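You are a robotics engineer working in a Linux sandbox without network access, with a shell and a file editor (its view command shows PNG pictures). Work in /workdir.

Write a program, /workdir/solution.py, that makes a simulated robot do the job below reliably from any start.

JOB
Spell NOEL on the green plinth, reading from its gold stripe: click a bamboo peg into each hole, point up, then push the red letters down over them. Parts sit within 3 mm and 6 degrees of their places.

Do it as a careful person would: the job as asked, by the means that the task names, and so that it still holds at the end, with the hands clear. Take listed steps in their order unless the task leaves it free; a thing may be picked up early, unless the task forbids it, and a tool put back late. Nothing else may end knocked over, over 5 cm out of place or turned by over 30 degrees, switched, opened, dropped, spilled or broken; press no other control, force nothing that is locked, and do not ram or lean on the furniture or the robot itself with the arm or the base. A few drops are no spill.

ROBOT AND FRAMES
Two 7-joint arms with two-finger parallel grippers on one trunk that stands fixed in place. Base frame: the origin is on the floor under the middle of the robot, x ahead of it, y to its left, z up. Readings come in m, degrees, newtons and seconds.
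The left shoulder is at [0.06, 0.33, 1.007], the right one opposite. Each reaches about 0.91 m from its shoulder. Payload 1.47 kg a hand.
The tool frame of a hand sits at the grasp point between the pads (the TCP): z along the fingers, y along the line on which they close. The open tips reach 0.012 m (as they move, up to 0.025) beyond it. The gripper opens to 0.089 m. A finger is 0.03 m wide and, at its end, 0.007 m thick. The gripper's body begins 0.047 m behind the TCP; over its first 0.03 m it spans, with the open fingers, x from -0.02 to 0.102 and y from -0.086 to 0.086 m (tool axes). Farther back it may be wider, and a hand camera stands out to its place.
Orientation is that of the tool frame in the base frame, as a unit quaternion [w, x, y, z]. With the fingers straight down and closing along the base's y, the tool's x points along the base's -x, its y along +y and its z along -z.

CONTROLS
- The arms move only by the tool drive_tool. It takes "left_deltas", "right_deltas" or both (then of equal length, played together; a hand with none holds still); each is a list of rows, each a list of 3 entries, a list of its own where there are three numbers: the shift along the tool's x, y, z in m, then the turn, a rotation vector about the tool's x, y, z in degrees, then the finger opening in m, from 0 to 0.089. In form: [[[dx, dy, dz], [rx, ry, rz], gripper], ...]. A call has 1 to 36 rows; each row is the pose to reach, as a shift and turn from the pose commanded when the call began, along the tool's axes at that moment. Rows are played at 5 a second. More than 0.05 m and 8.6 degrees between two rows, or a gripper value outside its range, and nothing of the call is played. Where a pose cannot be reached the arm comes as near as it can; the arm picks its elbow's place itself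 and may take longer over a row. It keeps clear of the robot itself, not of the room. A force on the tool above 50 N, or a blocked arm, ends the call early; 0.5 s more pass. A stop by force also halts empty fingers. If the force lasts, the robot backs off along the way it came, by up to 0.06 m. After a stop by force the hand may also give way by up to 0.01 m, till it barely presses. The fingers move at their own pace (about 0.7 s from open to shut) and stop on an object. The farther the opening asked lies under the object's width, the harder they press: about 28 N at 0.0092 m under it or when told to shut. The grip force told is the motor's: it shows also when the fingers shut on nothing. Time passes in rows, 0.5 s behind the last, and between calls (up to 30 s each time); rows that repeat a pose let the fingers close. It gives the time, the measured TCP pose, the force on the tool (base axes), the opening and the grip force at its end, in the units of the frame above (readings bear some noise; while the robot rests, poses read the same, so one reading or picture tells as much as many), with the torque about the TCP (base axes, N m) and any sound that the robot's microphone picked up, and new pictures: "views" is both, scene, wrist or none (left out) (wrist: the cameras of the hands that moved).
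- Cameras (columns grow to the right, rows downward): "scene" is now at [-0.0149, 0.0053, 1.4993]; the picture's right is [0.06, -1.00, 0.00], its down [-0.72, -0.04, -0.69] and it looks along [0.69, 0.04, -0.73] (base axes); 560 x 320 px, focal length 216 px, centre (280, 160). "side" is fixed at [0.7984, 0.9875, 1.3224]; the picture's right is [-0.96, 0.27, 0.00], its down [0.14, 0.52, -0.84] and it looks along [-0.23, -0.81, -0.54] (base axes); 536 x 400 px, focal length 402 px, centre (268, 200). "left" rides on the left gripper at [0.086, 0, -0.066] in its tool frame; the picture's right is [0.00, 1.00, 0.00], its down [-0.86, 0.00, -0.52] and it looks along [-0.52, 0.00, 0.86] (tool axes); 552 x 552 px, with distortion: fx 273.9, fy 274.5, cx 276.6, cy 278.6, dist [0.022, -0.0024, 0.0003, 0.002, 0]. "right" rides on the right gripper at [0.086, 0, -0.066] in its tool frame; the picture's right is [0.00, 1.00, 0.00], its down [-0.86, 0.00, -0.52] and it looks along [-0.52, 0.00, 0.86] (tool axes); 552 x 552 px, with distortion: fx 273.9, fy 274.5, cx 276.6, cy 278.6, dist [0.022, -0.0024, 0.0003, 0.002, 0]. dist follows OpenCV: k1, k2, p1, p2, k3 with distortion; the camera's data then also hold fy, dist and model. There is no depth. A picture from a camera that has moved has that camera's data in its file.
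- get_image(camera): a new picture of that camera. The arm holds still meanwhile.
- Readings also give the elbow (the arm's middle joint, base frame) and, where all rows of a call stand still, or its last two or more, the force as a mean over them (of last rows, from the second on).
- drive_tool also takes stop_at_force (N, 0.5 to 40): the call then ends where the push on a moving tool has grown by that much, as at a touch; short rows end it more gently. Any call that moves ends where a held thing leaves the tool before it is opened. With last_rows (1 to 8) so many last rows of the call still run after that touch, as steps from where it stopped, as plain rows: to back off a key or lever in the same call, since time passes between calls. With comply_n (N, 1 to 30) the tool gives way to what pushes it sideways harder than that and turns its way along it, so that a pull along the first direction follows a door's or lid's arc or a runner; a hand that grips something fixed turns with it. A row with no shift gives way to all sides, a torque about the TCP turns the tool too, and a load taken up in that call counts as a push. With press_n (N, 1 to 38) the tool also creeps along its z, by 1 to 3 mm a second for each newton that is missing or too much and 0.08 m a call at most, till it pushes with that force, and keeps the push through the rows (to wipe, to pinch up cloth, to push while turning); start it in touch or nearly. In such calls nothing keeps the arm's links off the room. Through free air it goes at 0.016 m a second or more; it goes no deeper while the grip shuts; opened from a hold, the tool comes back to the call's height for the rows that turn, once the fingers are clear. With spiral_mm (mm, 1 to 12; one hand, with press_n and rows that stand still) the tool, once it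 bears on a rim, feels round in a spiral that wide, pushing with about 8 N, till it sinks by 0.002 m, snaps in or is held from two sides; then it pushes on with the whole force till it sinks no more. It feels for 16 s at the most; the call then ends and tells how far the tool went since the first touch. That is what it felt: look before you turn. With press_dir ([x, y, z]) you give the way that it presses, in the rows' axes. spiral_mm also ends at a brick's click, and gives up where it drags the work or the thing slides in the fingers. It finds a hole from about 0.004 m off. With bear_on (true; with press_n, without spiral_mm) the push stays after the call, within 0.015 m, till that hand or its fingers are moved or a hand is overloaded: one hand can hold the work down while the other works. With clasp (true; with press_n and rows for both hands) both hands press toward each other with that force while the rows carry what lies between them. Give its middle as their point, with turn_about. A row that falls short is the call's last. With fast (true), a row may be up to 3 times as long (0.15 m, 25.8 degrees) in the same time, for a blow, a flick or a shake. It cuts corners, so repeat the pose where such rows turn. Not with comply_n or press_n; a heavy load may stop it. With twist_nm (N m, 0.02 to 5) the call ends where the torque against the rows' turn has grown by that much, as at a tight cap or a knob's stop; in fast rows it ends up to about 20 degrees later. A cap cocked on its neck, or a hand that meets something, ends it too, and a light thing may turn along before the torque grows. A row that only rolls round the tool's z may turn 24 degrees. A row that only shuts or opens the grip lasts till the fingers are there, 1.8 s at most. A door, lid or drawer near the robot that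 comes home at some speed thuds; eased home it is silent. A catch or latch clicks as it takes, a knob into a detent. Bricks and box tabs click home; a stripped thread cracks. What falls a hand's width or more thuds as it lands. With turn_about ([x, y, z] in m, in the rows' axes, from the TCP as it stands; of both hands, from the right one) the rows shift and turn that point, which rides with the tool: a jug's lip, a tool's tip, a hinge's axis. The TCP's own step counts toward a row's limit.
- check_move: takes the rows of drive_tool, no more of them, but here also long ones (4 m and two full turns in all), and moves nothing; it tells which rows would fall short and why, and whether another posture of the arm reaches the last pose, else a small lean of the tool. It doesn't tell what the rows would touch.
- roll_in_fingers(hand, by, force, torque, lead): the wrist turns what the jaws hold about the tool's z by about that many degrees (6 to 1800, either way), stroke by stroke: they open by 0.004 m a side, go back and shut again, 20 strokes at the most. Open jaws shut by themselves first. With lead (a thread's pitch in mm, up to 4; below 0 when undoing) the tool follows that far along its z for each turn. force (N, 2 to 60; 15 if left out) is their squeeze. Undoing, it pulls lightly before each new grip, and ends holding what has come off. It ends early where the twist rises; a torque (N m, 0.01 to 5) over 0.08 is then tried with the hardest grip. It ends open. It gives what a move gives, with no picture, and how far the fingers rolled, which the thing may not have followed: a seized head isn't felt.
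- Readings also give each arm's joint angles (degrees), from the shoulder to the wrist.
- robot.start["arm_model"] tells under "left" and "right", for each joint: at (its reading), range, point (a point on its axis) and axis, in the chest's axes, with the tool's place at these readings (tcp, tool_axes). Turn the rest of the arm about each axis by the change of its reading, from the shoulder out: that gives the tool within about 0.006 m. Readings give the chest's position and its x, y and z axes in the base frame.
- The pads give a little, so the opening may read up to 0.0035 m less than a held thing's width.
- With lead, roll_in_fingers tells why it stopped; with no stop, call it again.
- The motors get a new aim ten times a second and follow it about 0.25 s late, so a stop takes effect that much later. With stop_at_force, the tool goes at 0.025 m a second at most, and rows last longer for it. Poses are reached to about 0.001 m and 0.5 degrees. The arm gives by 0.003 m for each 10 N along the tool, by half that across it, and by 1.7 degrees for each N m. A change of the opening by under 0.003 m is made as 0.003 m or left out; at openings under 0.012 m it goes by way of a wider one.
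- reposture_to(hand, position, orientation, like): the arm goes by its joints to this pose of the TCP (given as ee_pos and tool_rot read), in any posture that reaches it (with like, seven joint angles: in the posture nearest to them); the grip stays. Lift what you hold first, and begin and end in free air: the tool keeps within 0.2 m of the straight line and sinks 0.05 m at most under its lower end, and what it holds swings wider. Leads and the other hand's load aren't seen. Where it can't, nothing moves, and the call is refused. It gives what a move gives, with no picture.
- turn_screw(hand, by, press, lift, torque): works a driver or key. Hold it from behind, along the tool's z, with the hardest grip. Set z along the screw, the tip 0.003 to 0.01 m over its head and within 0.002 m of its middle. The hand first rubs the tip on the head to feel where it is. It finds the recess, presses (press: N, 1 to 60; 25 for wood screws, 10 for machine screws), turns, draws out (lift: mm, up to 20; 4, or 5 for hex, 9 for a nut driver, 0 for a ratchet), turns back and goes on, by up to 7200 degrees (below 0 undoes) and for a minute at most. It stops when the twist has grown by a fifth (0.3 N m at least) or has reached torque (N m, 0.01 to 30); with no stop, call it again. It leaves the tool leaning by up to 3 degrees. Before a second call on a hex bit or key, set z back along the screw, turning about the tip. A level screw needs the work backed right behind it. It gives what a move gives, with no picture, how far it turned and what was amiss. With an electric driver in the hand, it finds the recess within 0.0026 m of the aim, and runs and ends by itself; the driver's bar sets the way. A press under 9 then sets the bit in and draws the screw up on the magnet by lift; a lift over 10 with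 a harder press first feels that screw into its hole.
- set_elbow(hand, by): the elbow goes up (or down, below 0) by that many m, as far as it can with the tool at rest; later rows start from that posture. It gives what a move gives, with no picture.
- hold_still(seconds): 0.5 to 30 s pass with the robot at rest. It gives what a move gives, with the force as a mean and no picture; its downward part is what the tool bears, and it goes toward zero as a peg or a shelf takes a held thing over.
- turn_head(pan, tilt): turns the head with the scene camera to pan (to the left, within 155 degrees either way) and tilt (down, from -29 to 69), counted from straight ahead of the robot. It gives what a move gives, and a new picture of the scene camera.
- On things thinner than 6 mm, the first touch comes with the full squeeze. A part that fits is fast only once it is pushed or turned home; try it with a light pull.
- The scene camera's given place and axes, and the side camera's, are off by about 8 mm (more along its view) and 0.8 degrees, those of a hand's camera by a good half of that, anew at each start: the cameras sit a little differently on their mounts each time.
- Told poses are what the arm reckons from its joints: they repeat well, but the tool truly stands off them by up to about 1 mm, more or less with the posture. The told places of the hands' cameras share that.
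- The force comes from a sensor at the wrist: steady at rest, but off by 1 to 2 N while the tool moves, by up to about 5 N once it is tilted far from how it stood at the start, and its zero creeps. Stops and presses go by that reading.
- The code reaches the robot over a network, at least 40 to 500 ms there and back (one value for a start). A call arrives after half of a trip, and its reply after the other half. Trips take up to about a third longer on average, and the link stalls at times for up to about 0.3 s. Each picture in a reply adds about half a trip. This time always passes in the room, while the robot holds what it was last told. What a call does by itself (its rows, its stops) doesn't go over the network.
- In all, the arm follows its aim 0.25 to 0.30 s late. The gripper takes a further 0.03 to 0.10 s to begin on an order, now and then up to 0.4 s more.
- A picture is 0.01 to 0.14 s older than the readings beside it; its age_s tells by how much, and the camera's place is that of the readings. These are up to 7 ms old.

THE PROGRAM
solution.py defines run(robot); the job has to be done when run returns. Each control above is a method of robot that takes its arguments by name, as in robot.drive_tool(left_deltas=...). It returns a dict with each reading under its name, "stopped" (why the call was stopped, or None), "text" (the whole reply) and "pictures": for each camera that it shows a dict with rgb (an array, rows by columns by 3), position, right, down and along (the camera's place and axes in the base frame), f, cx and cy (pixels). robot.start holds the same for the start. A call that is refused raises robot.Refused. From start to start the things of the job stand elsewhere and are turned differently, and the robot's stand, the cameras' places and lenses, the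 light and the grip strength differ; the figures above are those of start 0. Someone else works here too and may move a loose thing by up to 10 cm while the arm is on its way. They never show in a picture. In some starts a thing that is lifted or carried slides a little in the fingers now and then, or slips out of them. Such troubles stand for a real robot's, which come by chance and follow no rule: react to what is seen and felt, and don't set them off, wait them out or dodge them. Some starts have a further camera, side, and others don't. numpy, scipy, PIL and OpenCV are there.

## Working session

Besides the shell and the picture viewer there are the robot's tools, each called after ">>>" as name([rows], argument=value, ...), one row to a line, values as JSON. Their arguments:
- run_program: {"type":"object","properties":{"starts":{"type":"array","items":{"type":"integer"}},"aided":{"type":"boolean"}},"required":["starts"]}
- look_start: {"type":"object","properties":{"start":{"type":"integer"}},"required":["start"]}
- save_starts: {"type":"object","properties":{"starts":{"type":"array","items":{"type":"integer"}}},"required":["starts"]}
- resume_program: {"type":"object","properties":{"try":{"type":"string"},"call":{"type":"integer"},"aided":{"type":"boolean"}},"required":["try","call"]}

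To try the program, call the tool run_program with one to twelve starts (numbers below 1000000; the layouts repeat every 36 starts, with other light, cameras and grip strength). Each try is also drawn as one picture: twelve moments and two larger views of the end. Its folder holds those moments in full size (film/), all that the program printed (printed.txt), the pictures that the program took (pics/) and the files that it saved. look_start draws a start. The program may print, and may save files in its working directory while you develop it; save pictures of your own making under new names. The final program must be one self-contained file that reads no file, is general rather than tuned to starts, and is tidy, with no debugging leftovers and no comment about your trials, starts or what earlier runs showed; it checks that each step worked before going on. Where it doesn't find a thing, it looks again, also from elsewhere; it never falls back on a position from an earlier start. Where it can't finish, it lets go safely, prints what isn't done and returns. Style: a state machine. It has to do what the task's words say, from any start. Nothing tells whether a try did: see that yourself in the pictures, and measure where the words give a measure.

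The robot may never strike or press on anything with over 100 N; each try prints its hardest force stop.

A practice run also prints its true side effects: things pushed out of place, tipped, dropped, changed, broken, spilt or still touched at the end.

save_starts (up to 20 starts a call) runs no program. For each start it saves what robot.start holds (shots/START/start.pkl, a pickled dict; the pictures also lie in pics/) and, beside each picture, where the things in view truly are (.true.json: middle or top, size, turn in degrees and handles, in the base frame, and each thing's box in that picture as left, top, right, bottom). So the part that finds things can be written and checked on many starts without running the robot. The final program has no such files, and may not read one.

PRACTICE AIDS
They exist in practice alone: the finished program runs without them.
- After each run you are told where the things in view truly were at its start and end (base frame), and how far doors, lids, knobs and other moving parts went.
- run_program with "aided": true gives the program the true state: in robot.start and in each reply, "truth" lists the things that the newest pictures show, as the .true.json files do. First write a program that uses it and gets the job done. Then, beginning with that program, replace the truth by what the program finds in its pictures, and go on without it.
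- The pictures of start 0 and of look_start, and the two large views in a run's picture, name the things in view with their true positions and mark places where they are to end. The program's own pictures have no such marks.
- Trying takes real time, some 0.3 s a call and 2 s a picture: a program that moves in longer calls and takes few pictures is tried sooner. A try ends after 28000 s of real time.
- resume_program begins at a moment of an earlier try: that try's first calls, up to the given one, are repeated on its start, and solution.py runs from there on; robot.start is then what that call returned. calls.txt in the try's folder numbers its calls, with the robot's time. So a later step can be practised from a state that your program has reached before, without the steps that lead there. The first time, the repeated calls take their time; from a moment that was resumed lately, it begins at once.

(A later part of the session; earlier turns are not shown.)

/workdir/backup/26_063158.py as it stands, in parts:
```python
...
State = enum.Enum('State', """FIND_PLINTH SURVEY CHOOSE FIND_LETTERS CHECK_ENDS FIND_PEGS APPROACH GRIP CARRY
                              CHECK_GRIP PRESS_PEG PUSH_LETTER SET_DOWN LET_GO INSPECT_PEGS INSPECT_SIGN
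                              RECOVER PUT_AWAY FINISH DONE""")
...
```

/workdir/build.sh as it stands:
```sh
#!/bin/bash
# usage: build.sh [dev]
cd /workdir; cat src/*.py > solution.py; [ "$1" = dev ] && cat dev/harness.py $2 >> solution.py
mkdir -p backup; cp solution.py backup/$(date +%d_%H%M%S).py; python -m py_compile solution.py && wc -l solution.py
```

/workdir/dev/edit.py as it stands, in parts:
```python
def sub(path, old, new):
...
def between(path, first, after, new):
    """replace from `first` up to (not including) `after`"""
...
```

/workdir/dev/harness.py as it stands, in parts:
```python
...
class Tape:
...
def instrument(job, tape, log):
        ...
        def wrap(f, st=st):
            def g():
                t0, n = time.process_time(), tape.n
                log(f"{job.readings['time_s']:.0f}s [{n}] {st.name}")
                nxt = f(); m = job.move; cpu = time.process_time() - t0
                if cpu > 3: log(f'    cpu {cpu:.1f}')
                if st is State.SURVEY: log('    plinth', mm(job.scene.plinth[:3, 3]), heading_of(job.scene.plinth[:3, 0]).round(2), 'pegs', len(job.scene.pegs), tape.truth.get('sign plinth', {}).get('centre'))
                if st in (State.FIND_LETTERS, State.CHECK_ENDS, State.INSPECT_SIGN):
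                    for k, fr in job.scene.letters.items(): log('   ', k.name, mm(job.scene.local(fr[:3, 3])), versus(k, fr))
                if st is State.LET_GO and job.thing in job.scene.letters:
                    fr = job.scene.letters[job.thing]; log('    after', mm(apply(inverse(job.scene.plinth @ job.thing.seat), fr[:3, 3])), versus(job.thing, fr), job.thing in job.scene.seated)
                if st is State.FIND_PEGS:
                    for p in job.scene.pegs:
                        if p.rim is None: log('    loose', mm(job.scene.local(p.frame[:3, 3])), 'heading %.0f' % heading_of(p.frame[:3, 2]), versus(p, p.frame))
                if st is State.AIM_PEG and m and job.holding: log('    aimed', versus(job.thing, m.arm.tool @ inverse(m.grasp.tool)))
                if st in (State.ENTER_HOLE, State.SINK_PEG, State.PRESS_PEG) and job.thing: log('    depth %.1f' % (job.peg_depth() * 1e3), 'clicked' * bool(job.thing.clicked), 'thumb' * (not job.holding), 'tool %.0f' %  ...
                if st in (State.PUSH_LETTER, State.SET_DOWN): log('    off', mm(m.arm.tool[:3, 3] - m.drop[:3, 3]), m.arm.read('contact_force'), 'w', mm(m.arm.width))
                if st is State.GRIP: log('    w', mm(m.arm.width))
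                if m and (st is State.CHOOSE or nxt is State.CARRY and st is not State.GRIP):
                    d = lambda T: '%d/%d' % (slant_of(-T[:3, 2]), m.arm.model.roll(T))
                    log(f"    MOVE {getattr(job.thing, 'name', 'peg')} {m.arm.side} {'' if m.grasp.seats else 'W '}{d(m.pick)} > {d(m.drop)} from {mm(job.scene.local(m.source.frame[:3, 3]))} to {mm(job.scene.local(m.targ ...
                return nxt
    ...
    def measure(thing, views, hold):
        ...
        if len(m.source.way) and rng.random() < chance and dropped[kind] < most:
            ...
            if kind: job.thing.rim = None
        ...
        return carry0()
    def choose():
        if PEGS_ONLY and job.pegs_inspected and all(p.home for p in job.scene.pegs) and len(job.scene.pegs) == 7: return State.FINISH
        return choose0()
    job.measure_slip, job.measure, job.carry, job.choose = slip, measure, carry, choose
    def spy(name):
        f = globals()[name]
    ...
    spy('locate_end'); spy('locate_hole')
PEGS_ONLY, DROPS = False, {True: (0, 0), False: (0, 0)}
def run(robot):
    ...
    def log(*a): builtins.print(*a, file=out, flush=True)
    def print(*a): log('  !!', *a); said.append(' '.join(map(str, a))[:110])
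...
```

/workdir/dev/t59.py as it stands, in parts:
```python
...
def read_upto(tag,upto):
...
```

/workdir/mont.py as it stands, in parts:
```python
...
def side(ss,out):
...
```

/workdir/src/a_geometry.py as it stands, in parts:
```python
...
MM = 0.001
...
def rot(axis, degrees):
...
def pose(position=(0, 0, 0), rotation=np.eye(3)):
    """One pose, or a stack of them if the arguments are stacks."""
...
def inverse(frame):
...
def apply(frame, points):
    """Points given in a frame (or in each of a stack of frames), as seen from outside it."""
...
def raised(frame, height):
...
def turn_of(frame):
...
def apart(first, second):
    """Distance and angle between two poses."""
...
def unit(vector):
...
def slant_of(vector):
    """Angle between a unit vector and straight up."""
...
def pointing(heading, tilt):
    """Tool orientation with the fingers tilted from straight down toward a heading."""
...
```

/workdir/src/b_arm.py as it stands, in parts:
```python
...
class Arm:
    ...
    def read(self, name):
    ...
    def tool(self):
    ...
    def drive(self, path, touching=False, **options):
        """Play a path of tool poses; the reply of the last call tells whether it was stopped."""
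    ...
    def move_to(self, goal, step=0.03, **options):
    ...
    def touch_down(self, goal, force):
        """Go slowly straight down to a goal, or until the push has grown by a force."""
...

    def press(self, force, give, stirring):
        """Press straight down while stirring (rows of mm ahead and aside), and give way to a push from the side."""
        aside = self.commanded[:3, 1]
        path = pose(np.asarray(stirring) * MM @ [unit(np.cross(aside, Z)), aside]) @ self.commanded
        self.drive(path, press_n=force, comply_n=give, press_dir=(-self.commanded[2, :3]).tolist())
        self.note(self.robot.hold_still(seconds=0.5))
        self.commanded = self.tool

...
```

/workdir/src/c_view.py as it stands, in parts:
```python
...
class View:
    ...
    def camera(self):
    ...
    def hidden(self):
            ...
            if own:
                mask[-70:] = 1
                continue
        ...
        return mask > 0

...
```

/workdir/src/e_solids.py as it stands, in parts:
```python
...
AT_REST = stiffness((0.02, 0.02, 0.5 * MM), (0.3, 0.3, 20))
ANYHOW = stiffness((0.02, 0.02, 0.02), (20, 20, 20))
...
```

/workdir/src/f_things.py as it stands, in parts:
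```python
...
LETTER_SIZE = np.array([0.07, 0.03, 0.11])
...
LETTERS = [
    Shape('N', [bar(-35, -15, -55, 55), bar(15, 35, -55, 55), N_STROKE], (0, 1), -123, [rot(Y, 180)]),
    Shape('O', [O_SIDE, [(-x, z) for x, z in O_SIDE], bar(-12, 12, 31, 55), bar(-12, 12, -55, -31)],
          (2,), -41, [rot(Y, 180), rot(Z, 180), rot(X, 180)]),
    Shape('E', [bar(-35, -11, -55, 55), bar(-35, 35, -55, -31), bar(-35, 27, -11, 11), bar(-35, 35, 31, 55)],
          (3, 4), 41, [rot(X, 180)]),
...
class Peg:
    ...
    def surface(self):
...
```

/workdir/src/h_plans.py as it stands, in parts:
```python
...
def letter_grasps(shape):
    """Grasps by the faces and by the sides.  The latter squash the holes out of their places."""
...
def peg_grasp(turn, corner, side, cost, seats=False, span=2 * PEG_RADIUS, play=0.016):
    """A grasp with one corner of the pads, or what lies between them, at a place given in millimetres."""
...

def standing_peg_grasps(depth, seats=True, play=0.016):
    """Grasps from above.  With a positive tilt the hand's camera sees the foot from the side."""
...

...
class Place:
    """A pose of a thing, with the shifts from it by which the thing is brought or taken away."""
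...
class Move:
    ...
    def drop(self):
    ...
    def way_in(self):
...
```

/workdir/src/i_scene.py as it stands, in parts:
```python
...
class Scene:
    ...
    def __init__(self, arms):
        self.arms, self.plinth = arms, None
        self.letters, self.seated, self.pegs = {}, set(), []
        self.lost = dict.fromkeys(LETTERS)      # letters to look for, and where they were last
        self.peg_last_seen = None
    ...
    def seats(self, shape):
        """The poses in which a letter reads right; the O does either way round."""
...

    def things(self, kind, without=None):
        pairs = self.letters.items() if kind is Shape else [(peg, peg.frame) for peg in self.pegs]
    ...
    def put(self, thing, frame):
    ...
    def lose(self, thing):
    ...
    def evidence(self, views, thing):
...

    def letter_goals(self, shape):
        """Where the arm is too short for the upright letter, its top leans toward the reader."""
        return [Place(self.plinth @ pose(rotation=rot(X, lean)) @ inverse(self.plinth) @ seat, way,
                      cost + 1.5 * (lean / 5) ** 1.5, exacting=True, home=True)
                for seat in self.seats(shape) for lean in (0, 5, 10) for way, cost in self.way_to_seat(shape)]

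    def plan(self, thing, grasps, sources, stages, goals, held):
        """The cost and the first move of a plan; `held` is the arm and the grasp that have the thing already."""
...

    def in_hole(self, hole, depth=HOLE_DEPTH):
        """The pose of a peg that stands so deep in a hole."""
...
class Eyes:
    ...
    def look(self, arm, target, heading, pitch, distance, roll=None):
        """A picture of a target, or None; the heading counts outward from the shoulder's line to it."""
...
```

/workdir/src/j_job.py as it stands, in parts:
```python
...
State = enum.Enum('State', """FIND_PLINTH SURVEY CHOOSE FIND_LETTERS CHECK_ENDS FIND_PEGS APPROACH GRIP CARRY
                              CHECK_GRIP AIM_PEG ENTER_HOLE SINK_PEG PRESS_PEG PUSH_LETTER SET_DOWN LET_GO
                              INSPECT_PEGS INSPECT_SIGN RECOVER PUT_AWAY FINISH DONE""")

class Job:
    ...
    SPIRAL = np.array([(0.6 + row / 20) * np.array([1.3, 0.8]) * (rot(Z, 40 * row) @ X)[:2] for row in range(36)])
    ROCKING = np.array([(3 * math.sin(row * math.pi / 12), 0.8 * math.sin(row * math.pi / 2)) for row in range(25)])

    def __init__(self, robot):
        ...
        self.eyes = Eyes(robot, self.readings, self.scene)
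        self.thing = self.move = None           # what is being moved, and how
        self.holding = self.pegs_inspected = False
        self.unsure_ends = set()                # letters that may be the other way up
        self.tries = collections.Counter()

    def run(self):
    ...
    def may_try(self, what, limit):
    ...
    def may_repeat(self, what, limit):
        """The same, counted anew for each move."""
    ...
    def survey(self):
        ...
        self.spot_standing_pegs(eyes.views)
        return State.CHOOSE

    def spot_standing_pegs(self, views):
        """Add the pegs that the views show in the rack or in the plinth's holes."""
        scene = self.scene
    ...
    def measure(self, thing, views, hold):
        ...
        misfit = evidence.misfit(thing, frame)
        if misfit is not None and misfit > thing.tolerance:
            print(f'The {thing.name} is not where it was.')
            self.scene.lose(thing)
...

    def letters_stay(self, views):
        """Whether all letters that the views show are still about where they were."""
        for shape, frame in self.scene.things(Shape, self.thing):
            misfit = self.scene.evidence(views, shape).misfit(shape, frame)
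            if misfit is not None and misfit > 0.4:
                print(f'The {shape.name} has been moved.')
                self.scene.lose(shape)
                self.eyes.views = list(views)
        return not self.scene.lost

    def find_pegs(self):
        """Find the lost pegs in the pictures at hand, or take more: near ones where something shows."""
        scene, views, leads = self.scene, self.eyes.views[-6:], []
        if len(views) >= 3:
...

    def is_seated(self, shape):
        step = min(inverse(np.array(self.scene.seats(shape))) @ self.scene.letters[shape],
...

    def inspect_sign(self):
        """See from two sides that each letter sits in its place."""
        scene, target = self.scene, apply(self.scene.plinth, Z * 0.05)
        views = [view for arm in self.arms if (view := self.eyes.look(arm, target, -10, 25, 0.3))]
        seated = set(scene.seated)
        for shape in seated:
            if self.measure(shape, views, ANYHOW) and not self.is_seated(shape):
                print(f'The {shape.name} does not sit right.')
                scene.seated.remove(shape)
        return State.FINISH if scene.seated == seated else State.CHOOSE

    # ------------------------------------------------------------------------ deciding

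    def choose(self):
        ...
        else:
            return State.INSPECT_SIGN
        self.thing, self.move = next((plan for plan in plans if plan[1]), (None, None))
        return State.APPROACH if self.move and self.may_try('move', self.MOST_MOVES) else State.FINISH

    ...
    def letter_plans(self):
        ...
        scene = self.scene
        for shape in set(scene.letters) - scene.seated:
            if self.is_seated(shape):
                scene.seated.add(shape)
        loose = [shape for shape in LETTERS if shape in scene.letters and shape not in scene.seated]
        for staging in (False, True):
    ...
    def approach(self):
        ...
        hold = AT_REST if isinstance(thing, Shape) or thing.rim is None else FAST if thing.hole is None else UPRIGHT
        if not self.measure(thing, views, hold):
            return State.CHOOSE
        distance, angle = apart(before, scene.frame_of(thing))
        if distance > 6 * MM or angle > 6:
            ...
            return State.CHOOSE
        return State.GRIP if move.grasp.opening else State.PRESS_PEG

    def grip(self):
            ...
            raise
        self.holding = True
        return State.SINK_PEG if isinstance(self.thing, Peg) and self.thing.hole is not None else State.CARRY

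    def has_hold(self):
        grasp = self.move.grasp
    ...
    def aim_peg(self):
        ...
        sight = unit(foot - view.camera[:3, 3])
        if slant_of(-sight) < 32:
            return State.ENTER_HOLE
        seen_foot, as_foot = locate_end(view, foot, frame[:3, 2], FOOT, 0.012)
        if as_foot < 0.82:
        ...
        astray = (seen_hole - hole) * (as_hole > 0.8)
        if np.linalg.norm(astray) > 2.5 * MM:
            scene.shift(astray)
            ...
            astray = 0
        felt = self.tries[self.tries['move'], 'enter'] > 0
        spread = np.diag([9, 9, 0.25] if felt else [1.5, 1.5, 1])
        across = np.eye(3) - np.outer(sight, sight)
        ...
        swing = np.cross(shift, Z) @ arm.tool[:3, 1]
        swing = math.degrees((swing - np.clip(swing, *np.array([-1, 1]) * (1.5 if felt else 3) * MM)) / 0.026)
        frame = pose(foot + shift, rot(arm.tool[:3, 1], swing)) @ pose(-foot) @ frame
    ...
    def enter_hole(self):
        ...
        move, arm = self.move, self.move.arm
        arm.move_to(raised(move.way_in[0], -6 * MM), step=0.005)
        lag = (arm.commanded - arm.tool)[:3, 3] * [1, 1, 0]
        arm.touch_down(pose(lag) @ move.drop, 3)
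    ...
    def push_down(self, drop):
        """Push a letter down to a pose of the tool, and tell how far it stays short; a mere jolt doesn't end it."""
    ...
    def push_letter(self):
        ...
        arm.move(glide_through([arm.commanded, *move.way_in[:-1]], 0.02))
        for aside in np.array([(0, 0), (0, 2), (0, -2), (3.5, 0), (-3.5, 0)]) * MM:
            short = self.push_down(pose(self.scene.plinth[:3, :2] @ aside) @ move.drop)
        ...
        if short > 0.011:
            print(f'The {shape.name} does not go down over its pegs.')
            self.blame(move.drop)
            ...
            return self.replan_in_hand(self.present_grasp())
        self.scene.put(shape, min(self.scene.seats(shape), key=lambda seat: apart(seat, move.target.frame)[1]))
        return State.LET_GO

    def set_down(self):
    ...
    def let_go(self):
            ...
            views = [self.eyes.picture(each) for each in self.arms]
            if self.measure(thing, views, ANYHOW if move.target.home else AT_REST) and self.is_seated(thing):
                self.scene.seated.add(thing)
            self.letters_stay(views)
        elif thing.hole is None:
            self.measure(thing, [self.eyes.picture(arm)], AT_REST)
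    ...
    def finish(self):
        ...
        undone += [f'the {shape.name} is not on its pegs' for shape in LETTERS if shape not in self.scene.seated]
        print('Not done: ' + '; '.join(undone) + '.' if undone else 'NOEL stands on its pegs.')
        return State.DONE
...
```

```bash
cd /workdir && cat dev/t59.py dev/t45.py dev/lib.py | head -120; grep -n "PUSH_LETTER" -A9 runs/029_start34/log.txt | cut -c1-190 | sed -n 30,60p; ls runs/029_start34 runs/029_start34/film
```

```text
from tape import *
import tape
def read_upto(tag,upto):
    f=open(glob.glob(f'/workdir/runs/{tag}/tape.pkl')[0],'rb'); T=[]
    while len(T)<=upto:
        try: T.append(pickle.load(f))
        except EOFError: break
    return T
if __name__=='__main__':
    tag=sys.argv[1]; ns=list(map(int,sys.argv[2:])); tape.read=lambda t:read_upto(t,max(ns))
    R=Rec(tag); ims=[]
    for n in ns:
        n=max(k for k in R.V if k<=n); v=R.V[n]; im=np.ascontiguousarray(v.rgb[...,::-1].clip(0,255).astype(np.uint8)); im[v.hidden]=im[v.hidden]*.6+[80,0,0]
        for k in LETTERS:
            f=R.letter(v,k)
            if f is not None:
                for piece in k.pieces:
                    p=v.project(apply(f,piece)); cv2.polylines(im,[cv2.convexHull(np.rint(p*16).astype(np.int32))],True,(255,255,0),1,cv2.LINE_AA,4)
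        cv2.putText(im,str(n),(3,14),0,.5,(255,255,255),1); ims.append(im)
    cv2.imwrite('/tmp/a.png',np.vstack([np.hstack((ims+[ims[0]*0]*2)[i:i+min(3,len(ims))]) for i in range(0,len(ims),3)]))
from tape import *
import re,os
def pushes(d):
    if not os.path.exists(d+'/log.txt') or not os.path.exists(d+'/tape.pkl'): return
    L=open(d+'/log.txt').read().split('\n'); ev=[]; mv=None
    for i,l in enumerate(L):
        m=re.match(r'\s+MOVE (\w) (\w+) (W )?(\S+) > (\S+).*lean (\d+)',l)
        if m: mv=m.groups()
        m=re.match(r'\d+s \[(\d+)\] PUSH_LETTER',l)
        if m: ev.append((int(m[1]),mv))
    if not ev: return
    T=read(d.split('/')[-1]); 
    for n,mv in ev:
        name,side=mv[0],mv[1]; tr={}; pegs=[]; rd=dict(T[0][2])
        for k in range(n+1):
            r=T[k][2]
            if isinstance(r,dict) and T[k][0]!='check_move':
                rd.update(r)
                for t in r.get('truth') or []:
                    tr[t['name']]=t
        t=tr['tall letter '+name.lower()]; P=tr['sign plinth']; c=np.array(t['centre'])-P['centre']
        place={'N':.123,'O':.041,'E':-.041,'L':-.123}[name]
        z0=rd[side+'_ee_pos'][2]; x0=np.array(rd[side+'_ee_pos']); seq=[]; off=None
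        for k in range(n+1,n+9):
            nm,a,r=T[k]
            if nm!='drive_tool' or not isinstance(r,dict): break
            if 'stop_at_force' in a:
                if off is None: off=c+np.array(rd[side+'_ee_pos'])-x0
                seq.append('%.0f/%.0fN'%((t['centre'][2]+r[side+'_ee_pos'][2]-z0-.831)*1e3,r[side+'_contact_force'][2])+('s' if r.get('stopped') else '')+('*' if r.get('heard') else ''))
            elif seq: break
            rd.update(r)
        if off is not None: print(d.split('/')[-1],n,name,side[0],mv[4],'lean',mv[5],'off x %.1f y %.1f'%(off[0]*1e3,(off[1]-place)*1e3),'yaw',t['yaw'],'tilt',t['tilt'],' '.join(seq))
for pat in sys.argv[1:]:
    for d in sorted(glob.glob('/workdir/runs/'+pat)): pushes(d)
import glob,sys,os,pickle,time
sys.path.insert(0,'/workdir'); sys.path.insert(0,'/workdir/dev')
for _f in sorted(glob.glob('/workdir/src/*.py')): exec(compile(open(_f).read(),_f,'exec'))
from view import mont
os.chdir('/workdir')
from dump import truth
def start(s): return pickle.load(open(f'/workdir/shots/{s}/start.pkl','rb'))
def true_plinth(s):
    th,p=truth(s); return pose([p[3][0]+.12,p[3][1],.776],rot(Z,-90))
def load(tag):
    d=pickle.load(open(glob.glob(f'runs/{tag}*/shots.pkl')[0],'rb')); V=[]
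    arms=None
    for s in d['shots']:
        if arms is None:
            rd=dict(s['rd']); arms={h:Arm(None,rd,h) for h in('left','right')}
            for h in arms: arms[h].mount_error=d['mounts'][h]
        rd.update(s['rd']); v=View(s['pic'],list(arms.values()),arms.get(s['cam'])); v.tag=s['tag']; V.append(v)
    return d,V
SETS=['012_start0']+['013_start%d'%s for s in(46,49,57,58,61,68)]
def crop(v,c,r=.08,size=220,gamma=.7):
    p=v.project(np.array(c)); k=size/2/(r*v.scale_at(np.array(c)))
    M=np.array([[k,0,size/2-k*p[0]],[0,k,size/2-k*p[1]]])
    im=cv2.warpAffine(v.rgb,M,(size,size),flags=cv2.INTER_CUBIC); return (255*(im.clip(0,255)/255)**gamma)[:,:,::-1].astype(np.uint8).copy(),M
410-    after [3.6, 1.2, -0.7] err [0.5, -1.7, -0.9] yaw -89/-90.0 tilt 1/0 True
411-868s [461] CHOOSE
412-    MOVE E right 0/76 > 0/76 from [235.8, -35.6, 30.9] to [280.0, -125.0, 31.0] lean 0 rows 3
--
435:916s [488] PUSH_LETTER
436-    [491] drive_tool {'stopped': 'row 8 (right hand): the force on the tool changed by as much as was asked; the '}
437-    off [-0.4, -0.2, 0.8] [-0.5, -1.5, 3.9] w 29.6
438-922s [491] LET_GO
439-    measure E misfit 0.049 err [-2.3, -4.7, -0.4] yaw -94/-90.0 tilt 2/0
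440-    after [7.6, -2.6, -0.2] err [-2.3, -4.7, -0.4] yaw -94/-90.0 tilt 2/0 False
441-926s [495] CHOOSE
442-    MOVE E right 45/-107 > 45/-104 from [48.6, -2.6, 54.8] to [41.0, 0.0, 55.0] lean 0 rows 1
443-926s [495] APPROACH
444-    measure E misfit None err [-3.6, -6.0, -0.2] yaw -87/-90.0 tilt 2/0
--
450:936s [503] PUSH_LETTER
451-    [506] drive_tool {'stopped': 'row 6 (right hand): the force on the tool changed by as much as was asked; the '}
452-    [507] drive_tool {'stopped': 'row 5 (right hand): the force on the tool changed by as much as was asked; the '}
453-    [509] drive_tool {'stopped': 'row 8 (right hand): the force on the tool changed by as much as was asked; the '}
454-    [510] drive_tool {'stopped': 'row 4 (right hand): the force on the tool changed by as much as was asked; the '}
455-    [511] drive_tool {'stopped': 'row 4 (right hand): the force on the tool changed by as much as was asked; the '}
456-    [512] drive_tool {'stopped': 'row 3 (right hand): the force on the tool changed by as much as was asked; the '}
457-    off [2.3, -0.1, 8.4] [-1.4, 0.9, 3.9] w 29.9
458-953s [512] LET_GO
459-    measure E misfit 0.071 err [6.0, -8.7, -5.0] yaw -86/-91.0 tilt 8/8
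--
542:1130s [601] PUSH_LETTER
543-    [604] drive_tool {'stopped': 'row 5 (left hand): the force on the tool changed by as much as was asked; the c', 'heard': 'pop'}
544-    [605] drive_tool {'stopped': 'row 8 (left hand): the force on the tool changed by as much as was asked; the c'}
545-    [606] drive_tool {'stopped': 'row 4 (left hand): the force on the tool changed by as much as was asked; the c'}
546-    [607] drive_tool {'stopped': 'row 4 (left hand): the force on the tool changed by as much as was asked; the c'}
runs/029_start34:
calls.txt
film
film.png
log.txt
pics
printed.txt
solution.py
tape.pkl

runs/029_start34/film:
00_0s.png
01_58s.png
02_118s.png
03_210s.png
04_334s.png
05_511s.png
06_745s.png
07_920s.png
08_1137s.png
09_1486s.png
10_1827s.png
11_2134s.png
```

```bash
cd /workdir && awk '/\[21[0-9]\] CHOOSE/{f=1} f{print} /\[34[0-9]\] /{if(f)exit}' runs/029_start21/log.txt | cut -c1-150 | grep -v "drive_tool {'stopped': 'row" | head -90; grep -n "plinth" runs/029_start21/log.txt | head -3; grep -n "locate_hole" runs/029_start21/log.txt | head -8
```

```text
442s [219] CHOOSE
    MOVE peg right 15/-23 > 14/-1 from [120.0, -120.0, 14.0] to [142.0, 0.0, 26.0] lean 0 rows 10
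442s [219] APPROACH
    measure peg misfit None err [2.6, -1.4, -0.4] tilt 0/0
455s [225] GRIP
    w 8.0
460s [227] CARRY
464s [228] CHECK_GRIP
464s [228] AIM_PEG
    aimed err [2.5, 0.3, -0.9] tilt 0/0
464s [229] ENTER_HOLE
    depth -10.3   tool 15 err [2.7, 0.4, -1.1] tilt 0/1
483s [237] AIM_PEG
    aimed err [2.7, 0.4, -1.1] tilt 0/1
483s [238] ENTER_HOLE
    depth -10.4   tool 15 err [2.1, 1.0, -1.0] tilt 0/1
501s [245] AIM_PEG
    aimed err [2.1, 1.0, -1.0] tilt 0/1
501s [246] ENTER_HOLE
    depth -10.8   tool 15 err [1.7, 0.0, -0.6] tilt 0/1
518s [252] AIM_PEG
    aimed err [1.7, 1.0, -0.6] tilt 0/1
518s [253] ENTER_HOLE
    depth -11.3   tool 15 err [2.6, 0.9, -0.1] tilt 0/2
535s [259] AIM_PEG
    aimed err [2.6, 0.9, -0.1] tilt 0/1
535s [260] ENTER_HOLE
  !! The peg does not go into its hole.
    depth -11.2   tool 15 err [2.4, -0.0, -0.2] tilt 0/2
551s [266] PUT_AWAY
559s [270] CHOOSE
559s [270] FIND_PEGS
574s [277] CHOOSE
574s [277] FIND_PEGS
    loose [281.0, 7.3, 14.1] heading 125 err [0.8, 0.3, -0.3] tilt 0/0
574s [277] CHOOSE
    MOVE peg right 14/42 > 14/-1 from [281.0, 7.3, 14.1] to [142.0, 0.0, 26.0] lean 0 rows 6
574s [277] APPROACH
    measure peg misfit 0.0 err [0.1, 1.3, -0.3] tilt 0/0
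581s [281] GRIP
    w 8.0
586s [283] CARRY
589s [284] CHECK_GRIP
589s [284] AIM_PEG
    aimed err [-0.1, 0.1, -2.1] tilt 0/0
589s [285] ENTER_HOLE
    depth -11.0   tool 15 err [0.2, 0.3, -0.4] tilt 0/0
606s [291] AIM_PEG
    aimed err [0.2, 0.3, -0.4] tilt 0/0
606s [292] ENTER_HOLE
    depth -10.8   tool 15 err [0.7, 0.3, -0.6] tilt 0/3
624s [299] AIM_PEG
    aimed err [0.7, 0.3, -0.6] tilt 0/3
624s [300] ENTER_HOLE
    depth -10.6   tool 15 err [0.2, -0.2, -0.8] tilt 0/4
643s [308] AIM_PEG
    aimed err [0.2, -0.2, -0.8] tilt 0/4
643s [309] ENTER_HOLE
    depth -11.1   tool 15 err [0.4, 0.5, -0.3] tilt 0/5
660s [316] AIM_PEG
    aimed err [0.4, 0.5, -0.3] tilt 0/5
660s [317] ENTER_HOLE
  !! The peg does not go into its hole.
    depth -11.4   tool 15 err [0.6, 0.4, 0.0] tilt 0/6
678s [324] PUT_AWAY
685s [328] CHOOSE
685s [328] FIND_PEGS
701s [335] CHOOSE
701s [335] FIND_PEGS
    loose [282.2, 7.4, 14.1] heading 119 err [0.9, -0.9, -0.3] tilt 0/0
701s [335] CHOOSE
    MOVE peg right 14/26 > 14/-1 from [282.2, 7.4, 14.1] to [142.0, 0.0, 26.0] lean 0 rows 5
701s [335] APPROACH
    measure peg misfit 0.0 err [0.1, 0.8, -0.3] tilt 0/0
708s [339] GRIP
    w 8.0
713s [341] CARRY
3:    plinth [795.9, 31.3, 775.6] -89.69 pegs 7 [0.795, 0.03, 0.764]
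26:    locate_hole [2.2, 0.0, 0.0] 0.946
53:    locate_hole [3.2, 0.0, 0.0] 0.929
80:    locate_hole [-0.2, 0.4, 0.0] 0.938
107:    locate_hole [-0.8, 0.0, 0.0] 0.931
148:    locate_hole [-2.2, -2.0, 0.0] 0.905
310:    locate_hole [-2.4, -1.0, 0.0] 0.942
```

```bash
cd /workdir/dev && cat > t61.py <<'E'
from t59 import *
tag=sys.argv[1]; a,b=int(sys.argv[2]),int(sys.argv[3]); T=read_upto(tag,b); rd={}
for n,(name,args,r) in enumerate(T):
    if isinstance(r,dict) and name!='check_move': rd.update(r)
    if n>=a and isinstance(r,dict):
        s='left' if 'left_deltas' in args or args.get('hand')=='left' else 'right'
        print(n,name,s[0],{k:v for k,v in args.items() if k in('press_n','stop_at_force','comply_n','camera')},(np.array(rd[s+'_ee_pos'])*1e3).round(1),rd[s+'_contact_force'],'j',rd[s+'_joint angles'],str(r.get('stopped'))[11:70] if r.get('stopped') else '',r.get('heard') or '')
for t in [t for x in T if isinstance(x[2],dict) for t in x[2].get('truth') or []][-14:]:
    if 'peg' not in t['name']: print(t['name'],t.get('centre'),t.get('yaw'),t.get('size'))
E
python3 t61.py 029_start21 228 238; sed -n 290,312p ../runs/029_start21/log.txt | cut -c1-150
```

```text
228 drive_tool r {} [ 798.5 -111.4  831. ] [-0.1, -0.5, 0.3] j [12.1, 63.3, 10.2, 46.8, -11.1, 55.6, 5.2]  
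229 get_image r {'camera': 'right'} [ 798.5 -111.4  831. ] [-0.1, -0.5, 0.3] j [12.1, 63.3, 10.2, 46.8, -11.1, 55.6, 5.2]  
230 drive_tool r {} [ 798.8 -111.2  826.2] [-0.2, -0.4, 0.5] j [12.1, 63.7, 10.1, 46.9, -11.1, 55.1, 5.2]  
231 drive_tool r {'stop_at_force': 3} [ 798.5 -112.5  819.1] [-0.7, -0.3, 0.5] j [12.0, 64.1, 10.1, 47.3, -11.1, 54.4, 5.2] row 10 (right hand): the force on the tool changed by as mu 
232 drive_tool r {'press_n': 4, 'comply_n': 3} [ 796.5 -111.9  818.7] [1.1, 0.5, 3.4] j [11.9, 63.0, 10.0, 49.5, -11.1, 53.2, 5.4]  
233 hold_still r {} [ 796.4 -111.9  818.7] [0.9, 0.4, 3.7] j [11.9, 63.0, 10.0, 49.4, -11.1, 53.2, 5.4]  
234 drive_tool r {} [ 795.3 -111.9  822.5] [-0.5, -0.2, 0.4] j [11.9, 62.5, 10.0, 49.6, -11.0, 53.6, 5.4]  
235 drive_tool r {} [ 797.7 -112.2  828.9] [-0.6, -0.1, 0.5] j [12.0, 63.0, 10.0, 47.8, -10.9, 55.0, 5.1]  
236 hold_still r {} [ 797.7 -112.3  829. ] [-0.7, -0.1, 0.3] j [12.0, 62.9, 10.0, 47.8, -10.9, 55.0, 5.1]  
237 drive_tool r {} [ 797.7 -112.3  829. ] [-0.6, 0.1, 0.1] j [12.0, 62.9, 10.0, 47.8, -10.9, 55.0, 5.1]  
238 get_image r {'camera': 'right'} [ 797.7 -112.3  829. ] [-0.6, 0.1, 0.1] j [12.0, 62.9, 10.0, 47.8, -10.9, 55.0, 5.1]  
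tall letter e [0.721, -0.096, 0.807] 89.0 [0.07, 0.03, 0.11]
tall letter l [0.712, 0.309, 0.807] -79.0 [0.07, 0.03, 0.11]
sign plinth [0.796, 0.031, 0.764] -90.0 [0.35, 0.06, 0.024]
sign kit board [0.735, 0.03, 0.752] -90.0 [0.74, 0.24, 0.024]
ballpoint pen [0.973, -0.063, 0.744] -180.0 [0.008, 0.009, 0.145]
full stop template [0.983, -0.112, 0.74] -90.0 [0.019, 0.023, 0.001]
foam letter b [0.983, 0.006, 0.761] 171.0 [0.076, 0.049, 0.043]
769s [368] GRIP
    w 18.0
776s [370] CARRY
779s [371] CHECK_GRIP
    slip foot [0.0, 0.1, 1.2] angle -0.2 fit err [1.4, 0.9, 0.8] yaw 60/60.0 tilt 0/1 nominal err [1.3, 0.7, -0.4] yaw 60/60.0 tilt 0/1
779s [373] SET_DOWN
    off [0.6, 0.3, -0.8] [-0.3, -0.9, 3.6] w 18.0
785s [375] LET_GO
    measure E misfit 0.014 err [-0.3, 3.2, -0.4] yaw 60/60.0 tilt 0/0
    after [191.9, -34.5, -24.0] err [-0.3, 3.2, -0.4] yaw 60/60.0 tilt 0/0 False
789s [379] CHOOSE
    MOVE peg right 29/128 > 29/136 from [80.0, -120.0, 14.0] to [101.0, -0.0, 26.0] lean 0 rows 4
789s [379] APPROACH
    measure peg misfit 0.033 err [2.3, -1.4, -0.4] tilt 0/0
799s [384] GRIP
    w 8.0
805s [386] CARRY
807s [387] CHECK_GRIP
807s [387] AIM_PEG
    locate_end [-0.8, -1.3, -0.9] 0.986
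    locate_hole [-2.4, -1.0, 0.0] 0.942
    aimed err [2.4, -1.3, -1.0] tilt 0/0
807s [388] ENTER_HOLE
```

```bash
cd /workdir/dev && cat > p.py <<'E'
from edit import *
sub('c_view','mask[-70:] = 1','mask[-110:] = 1')

# --- arm: a press may also drift
sub('b_arm' if 'def press' in open('/workdir/src/b_arm.py').read() else 'c_view','''    def press(self, force, give, stirring):
        """Press straight down while stirring (rows of mm ahead and aside), and give way to a push from the side."""
        aside = self.commanded[:3, 1]
        path = pose(np.asarray(stirring) * MM @ [unit(np.cross(aside, Z)), aside]) @ self.commanded
        self.drive(path, press_n=force, comply_n=give, press_dir=(-self.commanded[2, :3]).tolist())
''','''    def press(self, force, give, stirring, drift=0 * Z):
        """Press straight down while stirring (rows of mm ahead and aside), and give way to a push from the side."""
        aside = self.commanded[:3, 1]
        shifts = stirring * MM @ [unit(np.cross(aside, Z)), aside] + np.linspace(0, drift, len(stirring))
        self.drive(pose(shifts) @ self.commanded, press_n=force, comply_n=give,
                   press_dir=(-self.commanded[2, :3]).tolist())
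''')

# --- grasps
sub('h_plans','''def standing_peg_grasps(depth''','''def letter_presses(shape):
    """The same on a letter's top, as near to its middle as that is flat."""
    top = shape.surface[shape.surface[:, 2] > 0.054]
    spots = [[x, 0, LETTER_SIZE[2] / 2 / MM] for x in (0, -24, 24) if np.abs(top[:, 0] / MM - x).min() < 2]
    return [peg_grasp(pointing(heading, tilt), spot, np.sign(tilt), abs(tilt) / 30 + abs(spot[0]) / 20, span=0, play=0)
            for heading in range(0, 360, 30) for tilt in (0, 15, -15, 30, -30, -45) for spot in spots]


def standing_peg_grasps(depth''')

# --- scene
sub('i_scene','''    def things(self, kind, without=None):''','''    def nearest_seat(self, shape):
        return min(self.seats(shape), key=lambda seat: apart(seat, self.letters[shape])[1])

    def is_on_pegs(self, shape):
        step = inverse(self.nearest_seat(shape)) @ self.letters[shape]
        return np.abs(apply(step, shape.foot) - shape.foot).max() < 0.012 and np.linalg.norm(turn_of(step)) < 20

    def sits_right(self, shape):
        """Whether a letter that is on its pegs is also straight and all the way down."""
        step = inverse(self.nearest_seat(shape)) @ self.letters[shape]
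        return step[2, 3] < 1.5 * MM and np.linalg.norm(turn_of(step)) < 3.5

    def things(self, kind, without=None):''')
sub('i_scene','''    def in_hole(self, hole, depth''','''    def plan_truing(self, shape):
        """For a letter on its pegs: a grip turns it straight, the finger tips press it down."""
        seat, frame = self.nearest_seat(shape), self.letters[shape]
        upright = pose(apply(frame, -shape.foot) - apply(seat, -shape.foot)) @ seat
        turned = abs(turn_of(inverse(seat) @ frame)[2]) > 3 and len(shape.holes) == 1
        places = [Place(self.leaning(upright, lean), [], lean / 5, home=True) for lean in (0, 5)[:1 + turned]]
        return self.plan(shape, letter_grasps(shape) if turned else letter_presses(shape), places, [], places, None)

    def in_hole(self, hole, depth''')
sub('i_scene','''    def letter_goals(self, shape):
        """Where the arm is too short for the upright letter, its top leans toward the reader."""
        return [Place(self.plinth @ pose(rotation=rot(X, lean)) @ inverse(self.plinth) @ seat, way,
                      cost + 1.5 * (lean / 5) ** 1.5, exacting=True, home=True)
''','''    def leaning(self, frame, lean):
        """Where the arm is too short for a letter that is upright on the plinth, its top leans toward the reader."""
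        return self.plinth @ pose(rotation=rot(X, lean)) @ inverse(self.plinth) @ frame

    def letter_goals(self, shape):
        return [Place(self.leaning(seat, lean), way, cost + 1.5 * (lean / 5) ** 1.5, exacting=True, home=True)
''')
sub('i_scene','''        self.letters, self.seated, self.pegs = {}, set(), []
''','''        self.letters, self.pegs = {}, []
        self.seated = set()                     # letters on their pegs; lifted again, they would take the plinth along
''')

# --- job
sub('j_job','PRESS_PEG PUSH_LETTER SET_DOWN LET_GO\n','PRESS_PEG PUSH_LETTER PRESS_LETTER SET_DOWN\n')
sub('j_job','                              INSPECT_PEGS INSPECT_SIGN','                              LET_GO INSPECT_PEGS INSPECT_SIGN')
sub('j_job','''        self.tries = collections.Counter()
''','''        self.askew = set()                      # letters that are on their pegs, but don't sit right
        self.tries = collections.Counter()
''')
sub('j_job','''    ROCKING = ''','''    PECKS = np.array([(0, 0, 0), (-3, 0, 0), (3, 0, 0), (0, -3, 0), (0, 3, 0)]) * MM      # where to try for a hole
    ROCKING = ''')
sub('j_job','''        if misfit is not None and misfit > thing.tolerance:
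''','''        if misfit is not None and misfit > thing.tolerance * (1 + (thing in self.scene.seated)):
''')
between('j_job','    def letters_stay','    def find_pegs','''    def letters_stay(self, views):
        """Whether the loose letters that the views show from near by are still about where they were."""
        scene = self.scene
        for shape, frame in scene.things(Shape, self.thing):
            near = [view for view in views if np.linalg.norm(view.camera[:3, 3] - frame[:3, 3]) < 0.5]
            misfit = None if shape in scene.seated else scene.evidence(near, shape).misfit(shape, frame)
            if misfit is not None and misfit > 0.4 and self.may_try((shape, 'moved'), 4):
                print(f'The {shape.name} has been moved.')
                scene.lose(shape)
                self.eyes.views = list(views)
        return not scene.lost

''')
between('j_job','    def is_seated','    # ------------------------------------------------------------------------ deciding','''    def inspect_sign(self):
        """See from two sides that each letter sits in its place."""
        scene, target = self.scene, apply(self.scene.plinth, Z * 0.05)
        views = [view for arm in self.arms if (view := self.eyes.look(arm, target, -10, 25, 0.3))]
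        seated = set(scene.seated)
        scene.seated = {shape for shape in seated if self.measure(shape, views, ANYHOW) and scene.is_on_pegs(shape)}
        self.askew = {shape for shape in scene.seated if not scene.sits_right(shape)}
        return State.FINISH if scene.seated == seated and not self.askew else State.CHOOSE

''')
sub('j_job','''        else:
            return State.INSPECT_SIGN
''','''        elif self.askew:
            plans = ((shape, scene.plan_truing(shape)[1]) for shape in LETTERS
                     if shape in self.askew and self.may_try((shape, 'truing'), 3))
        else:
            return State.INSPECT_SIGN
''')
sub('j_job','''        for shape in set(scene.letters) - scene.seated:
            if self.is_seated(shape):
                scene.seated.add(shape)
        loose =''','''        loose =''')
sub('j_job','''        self.thing = self.move = None
        if scene.lost:
''','''        self.thing = self.move = None
        scene.seated |= {shape for shape in scene.letters if not scene.open_holes and scene.is_on_pegs(shape)}
        if scene.lost:
''')
sub('j_job','''        if not self.measure(thing, views, hold):
            return State.CHOOSE
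        distance, angle = apart(before''','''        if thing not in scene.seated and not self.measure(thing, views, hold):
            return State.CHOOSE
        distance, angle = apart(before''')
sub('j_job','''        return State.GRIP if move.grasp.opening else State.PRESS_PEG
''','''        if move.grasp.opening:
            return State.GRIP
        return State.PRESS_PEG if isinstance(thing, Peg) else State.PRESS_LETTER
''')
sub('j_job','''        self.holding = True
        return State.SINK_PEG''','''        self.holding = True
        if self.thing in self.scene.seated:
            return State.PRESS_LETTER
        return State.SINK_PEG''')
sub('j_job','''        if slant_of(-sight) < 32:
            return State.ENTER_HOLE
''','''        tries = self.tries[self.tries['move'], 'enter']
        if slant_of(-sight) < 32:
            step = self.PECKS[tries % len(self.PECKS)] - self.PECKS[max(tries - 1, 0) % len(self.PECKS)]
            move.grasp = replace(move.grasp, tool=pose(step) @ move.grasp.tool)
            return State.ENTER_HOLE
''')
sub('j_job','''        if np.linalg.norm(astray) > 2.5 * MM:''','''        if np.linalg.norm(astray) > 5 * MM:''')
sub('j_job','''        felt = self.tries[self.tries['move'], 'enter'] > 0
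        spread = np.diag([9, 9, 0.25] if felt else''','''        spread = np.diag([9, 9, 0.25] if tries else''')
sub('j_job','(1.5 if felt else 3)','(1.5 if tries else 3)')
sub('j_job','''        arm.move_to(raised(move.way_in[0], -6 * MM), step=0.005)
''','''        arm.move_to(raised(move.way_in[0], -6 * MM), step=0.005)
''')
between('j_job','        for aside in np.array([(0, 0), (0, 2)','            print(f\'The {shape.name} does not go down','''        for aside in self.PECKS[[0, 4, 3, 2, 1]] * [1.2, 0.7, 0]:
            short = self.push_down(pose(self.scene.plinth[:3, :3] @ aside) @ move.drop)
            if short < self.ON_POINTS:
                break
        if 5 * MM < short < self.ON_POINTS:
            arm.press(15, 3, self.STILL[:8])
            short = arm.tool[2, 3] - move.drop[2, 3]
        if short > 0.012:
''')
sub('j_job','''        self.scene.put(shape, min(self.scene.seats(shape), key=lambda seat: apart(seat, move.target.frame)[1]))
        return State.LET_GO
''','''        self.scene.put(shape, move.target.frame)
        self.scene.seated.add(shape)
        return State.LET_GO

    def press_letter(self):
        """Press a letter that is on its pegs right down, and ease its top over to where it belongs."""
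        move, arm, shape, scene = self.move, self.move.arm, self.thing, self.scene
        self.askew.discard(shape)
        if not self.holding:
            arm.move_to(raised(move.pick, 8 * MM), step=0.008)
            arm.touch_down(raised(move.pick, -0.01), 2)
        arm.press(15, 3, self.STILL, (scene.nearest_seat(shape) - move.source.frame)[:3, 3] * [1, 1, 0] * (not self.holding))
        arm.press(1, 1.5, self.STILL[:6])
        return State.LET_GO
''')
sub('j_job','''            if self.measure(thing, views, ANYHOW if move.target.home else AT_REST) and self.is_seated(thing):
                self.scene.seated.add(thing)
            self.letters_stay(views)
''','''            if self.measure(thing, views, ANYHOW if move.target.home else AT_REST) and move.target.home:
                self.scene.put(thing, self.scene.nearest_seat(thing))
            self.letters_stay(views)
''')
sub('j_job','''            return State.CHOOSE
        if self.has_hold() and self.may_repeat('recover', 3):''','''            return State.CHOOSE
        if self.thing in self.scene.seated:
            return State.LET_GO
        if self.has_hold() and self.may_repeat('recover', 3):''')
sub('j_job','''        print('Not done: ''','''        undone += [f'the {shape.name} does not sit quite right' for shape in LETTERS if shape in self.askew]
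        print('Not done: ''')
sub('/workdir/dev/harness.py','''    def choose():
''','''    def choose():
        if job.readings['time_s'] > CAP: log('  !! TIME CAP'); return State.FINISH
''')
sub('/workdir/dev/harness.py','PEGS_ONLY, DROPS = False,','CAP, PEGS_ONLY, DROPS = 1500, False,')
sub('/workdir/dev/harness.py','(State.PUSH_LETTER, State.SET_DOWN)','(State.PUSH_LETTER, State.PRESS_LETTER, State.SET_DOWN)')
E
python3 p.py && cd .. && ./build.sh dev
```

```text
2555 solution.py
```

```bash
cd /workdir/dev && cat > p.py <<'E'
from edit import *
sub('/workdir/dev/harness.py','''    job.measure_slip, job.measure, job.carry, job.choose = slip, measure, carry, choose
''','''    push0 = job.push_letter
    def push():
        m = job.move
        if rng.random() < SKEW:
            k = rng.choice([-1, 1]); log('  !! SKEW', job.thing.name)
            f = m.target.frame
            m.target = replace(m.target, frame=f @ pose(rotation=rot(Z, 11 * k)) if job.thing.name == 'O' else raised(job.scene.leaning(f, 4 * k), .009))
        return push0()
    job.measure_slip, job.measure, job.carry, job.choose, job.push_letter = slip, measure, carry, choose, push
''')
sub('/workdir/dev/harness.py','CAP, PEGS_ONLY, DROPS = 1500, False,','SKEW, CAP, PEGS_ONLY, DROPS = 0, 1500, False,')
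E
python3 p.py && printf 'SKEW=0.3\nDROPS={True:(0,0),False:(0.1,1)}\n' > o_skew.py && cd .. && ./build.sh dev dev/o_skew.py
```

```text
2565 solution.py
```

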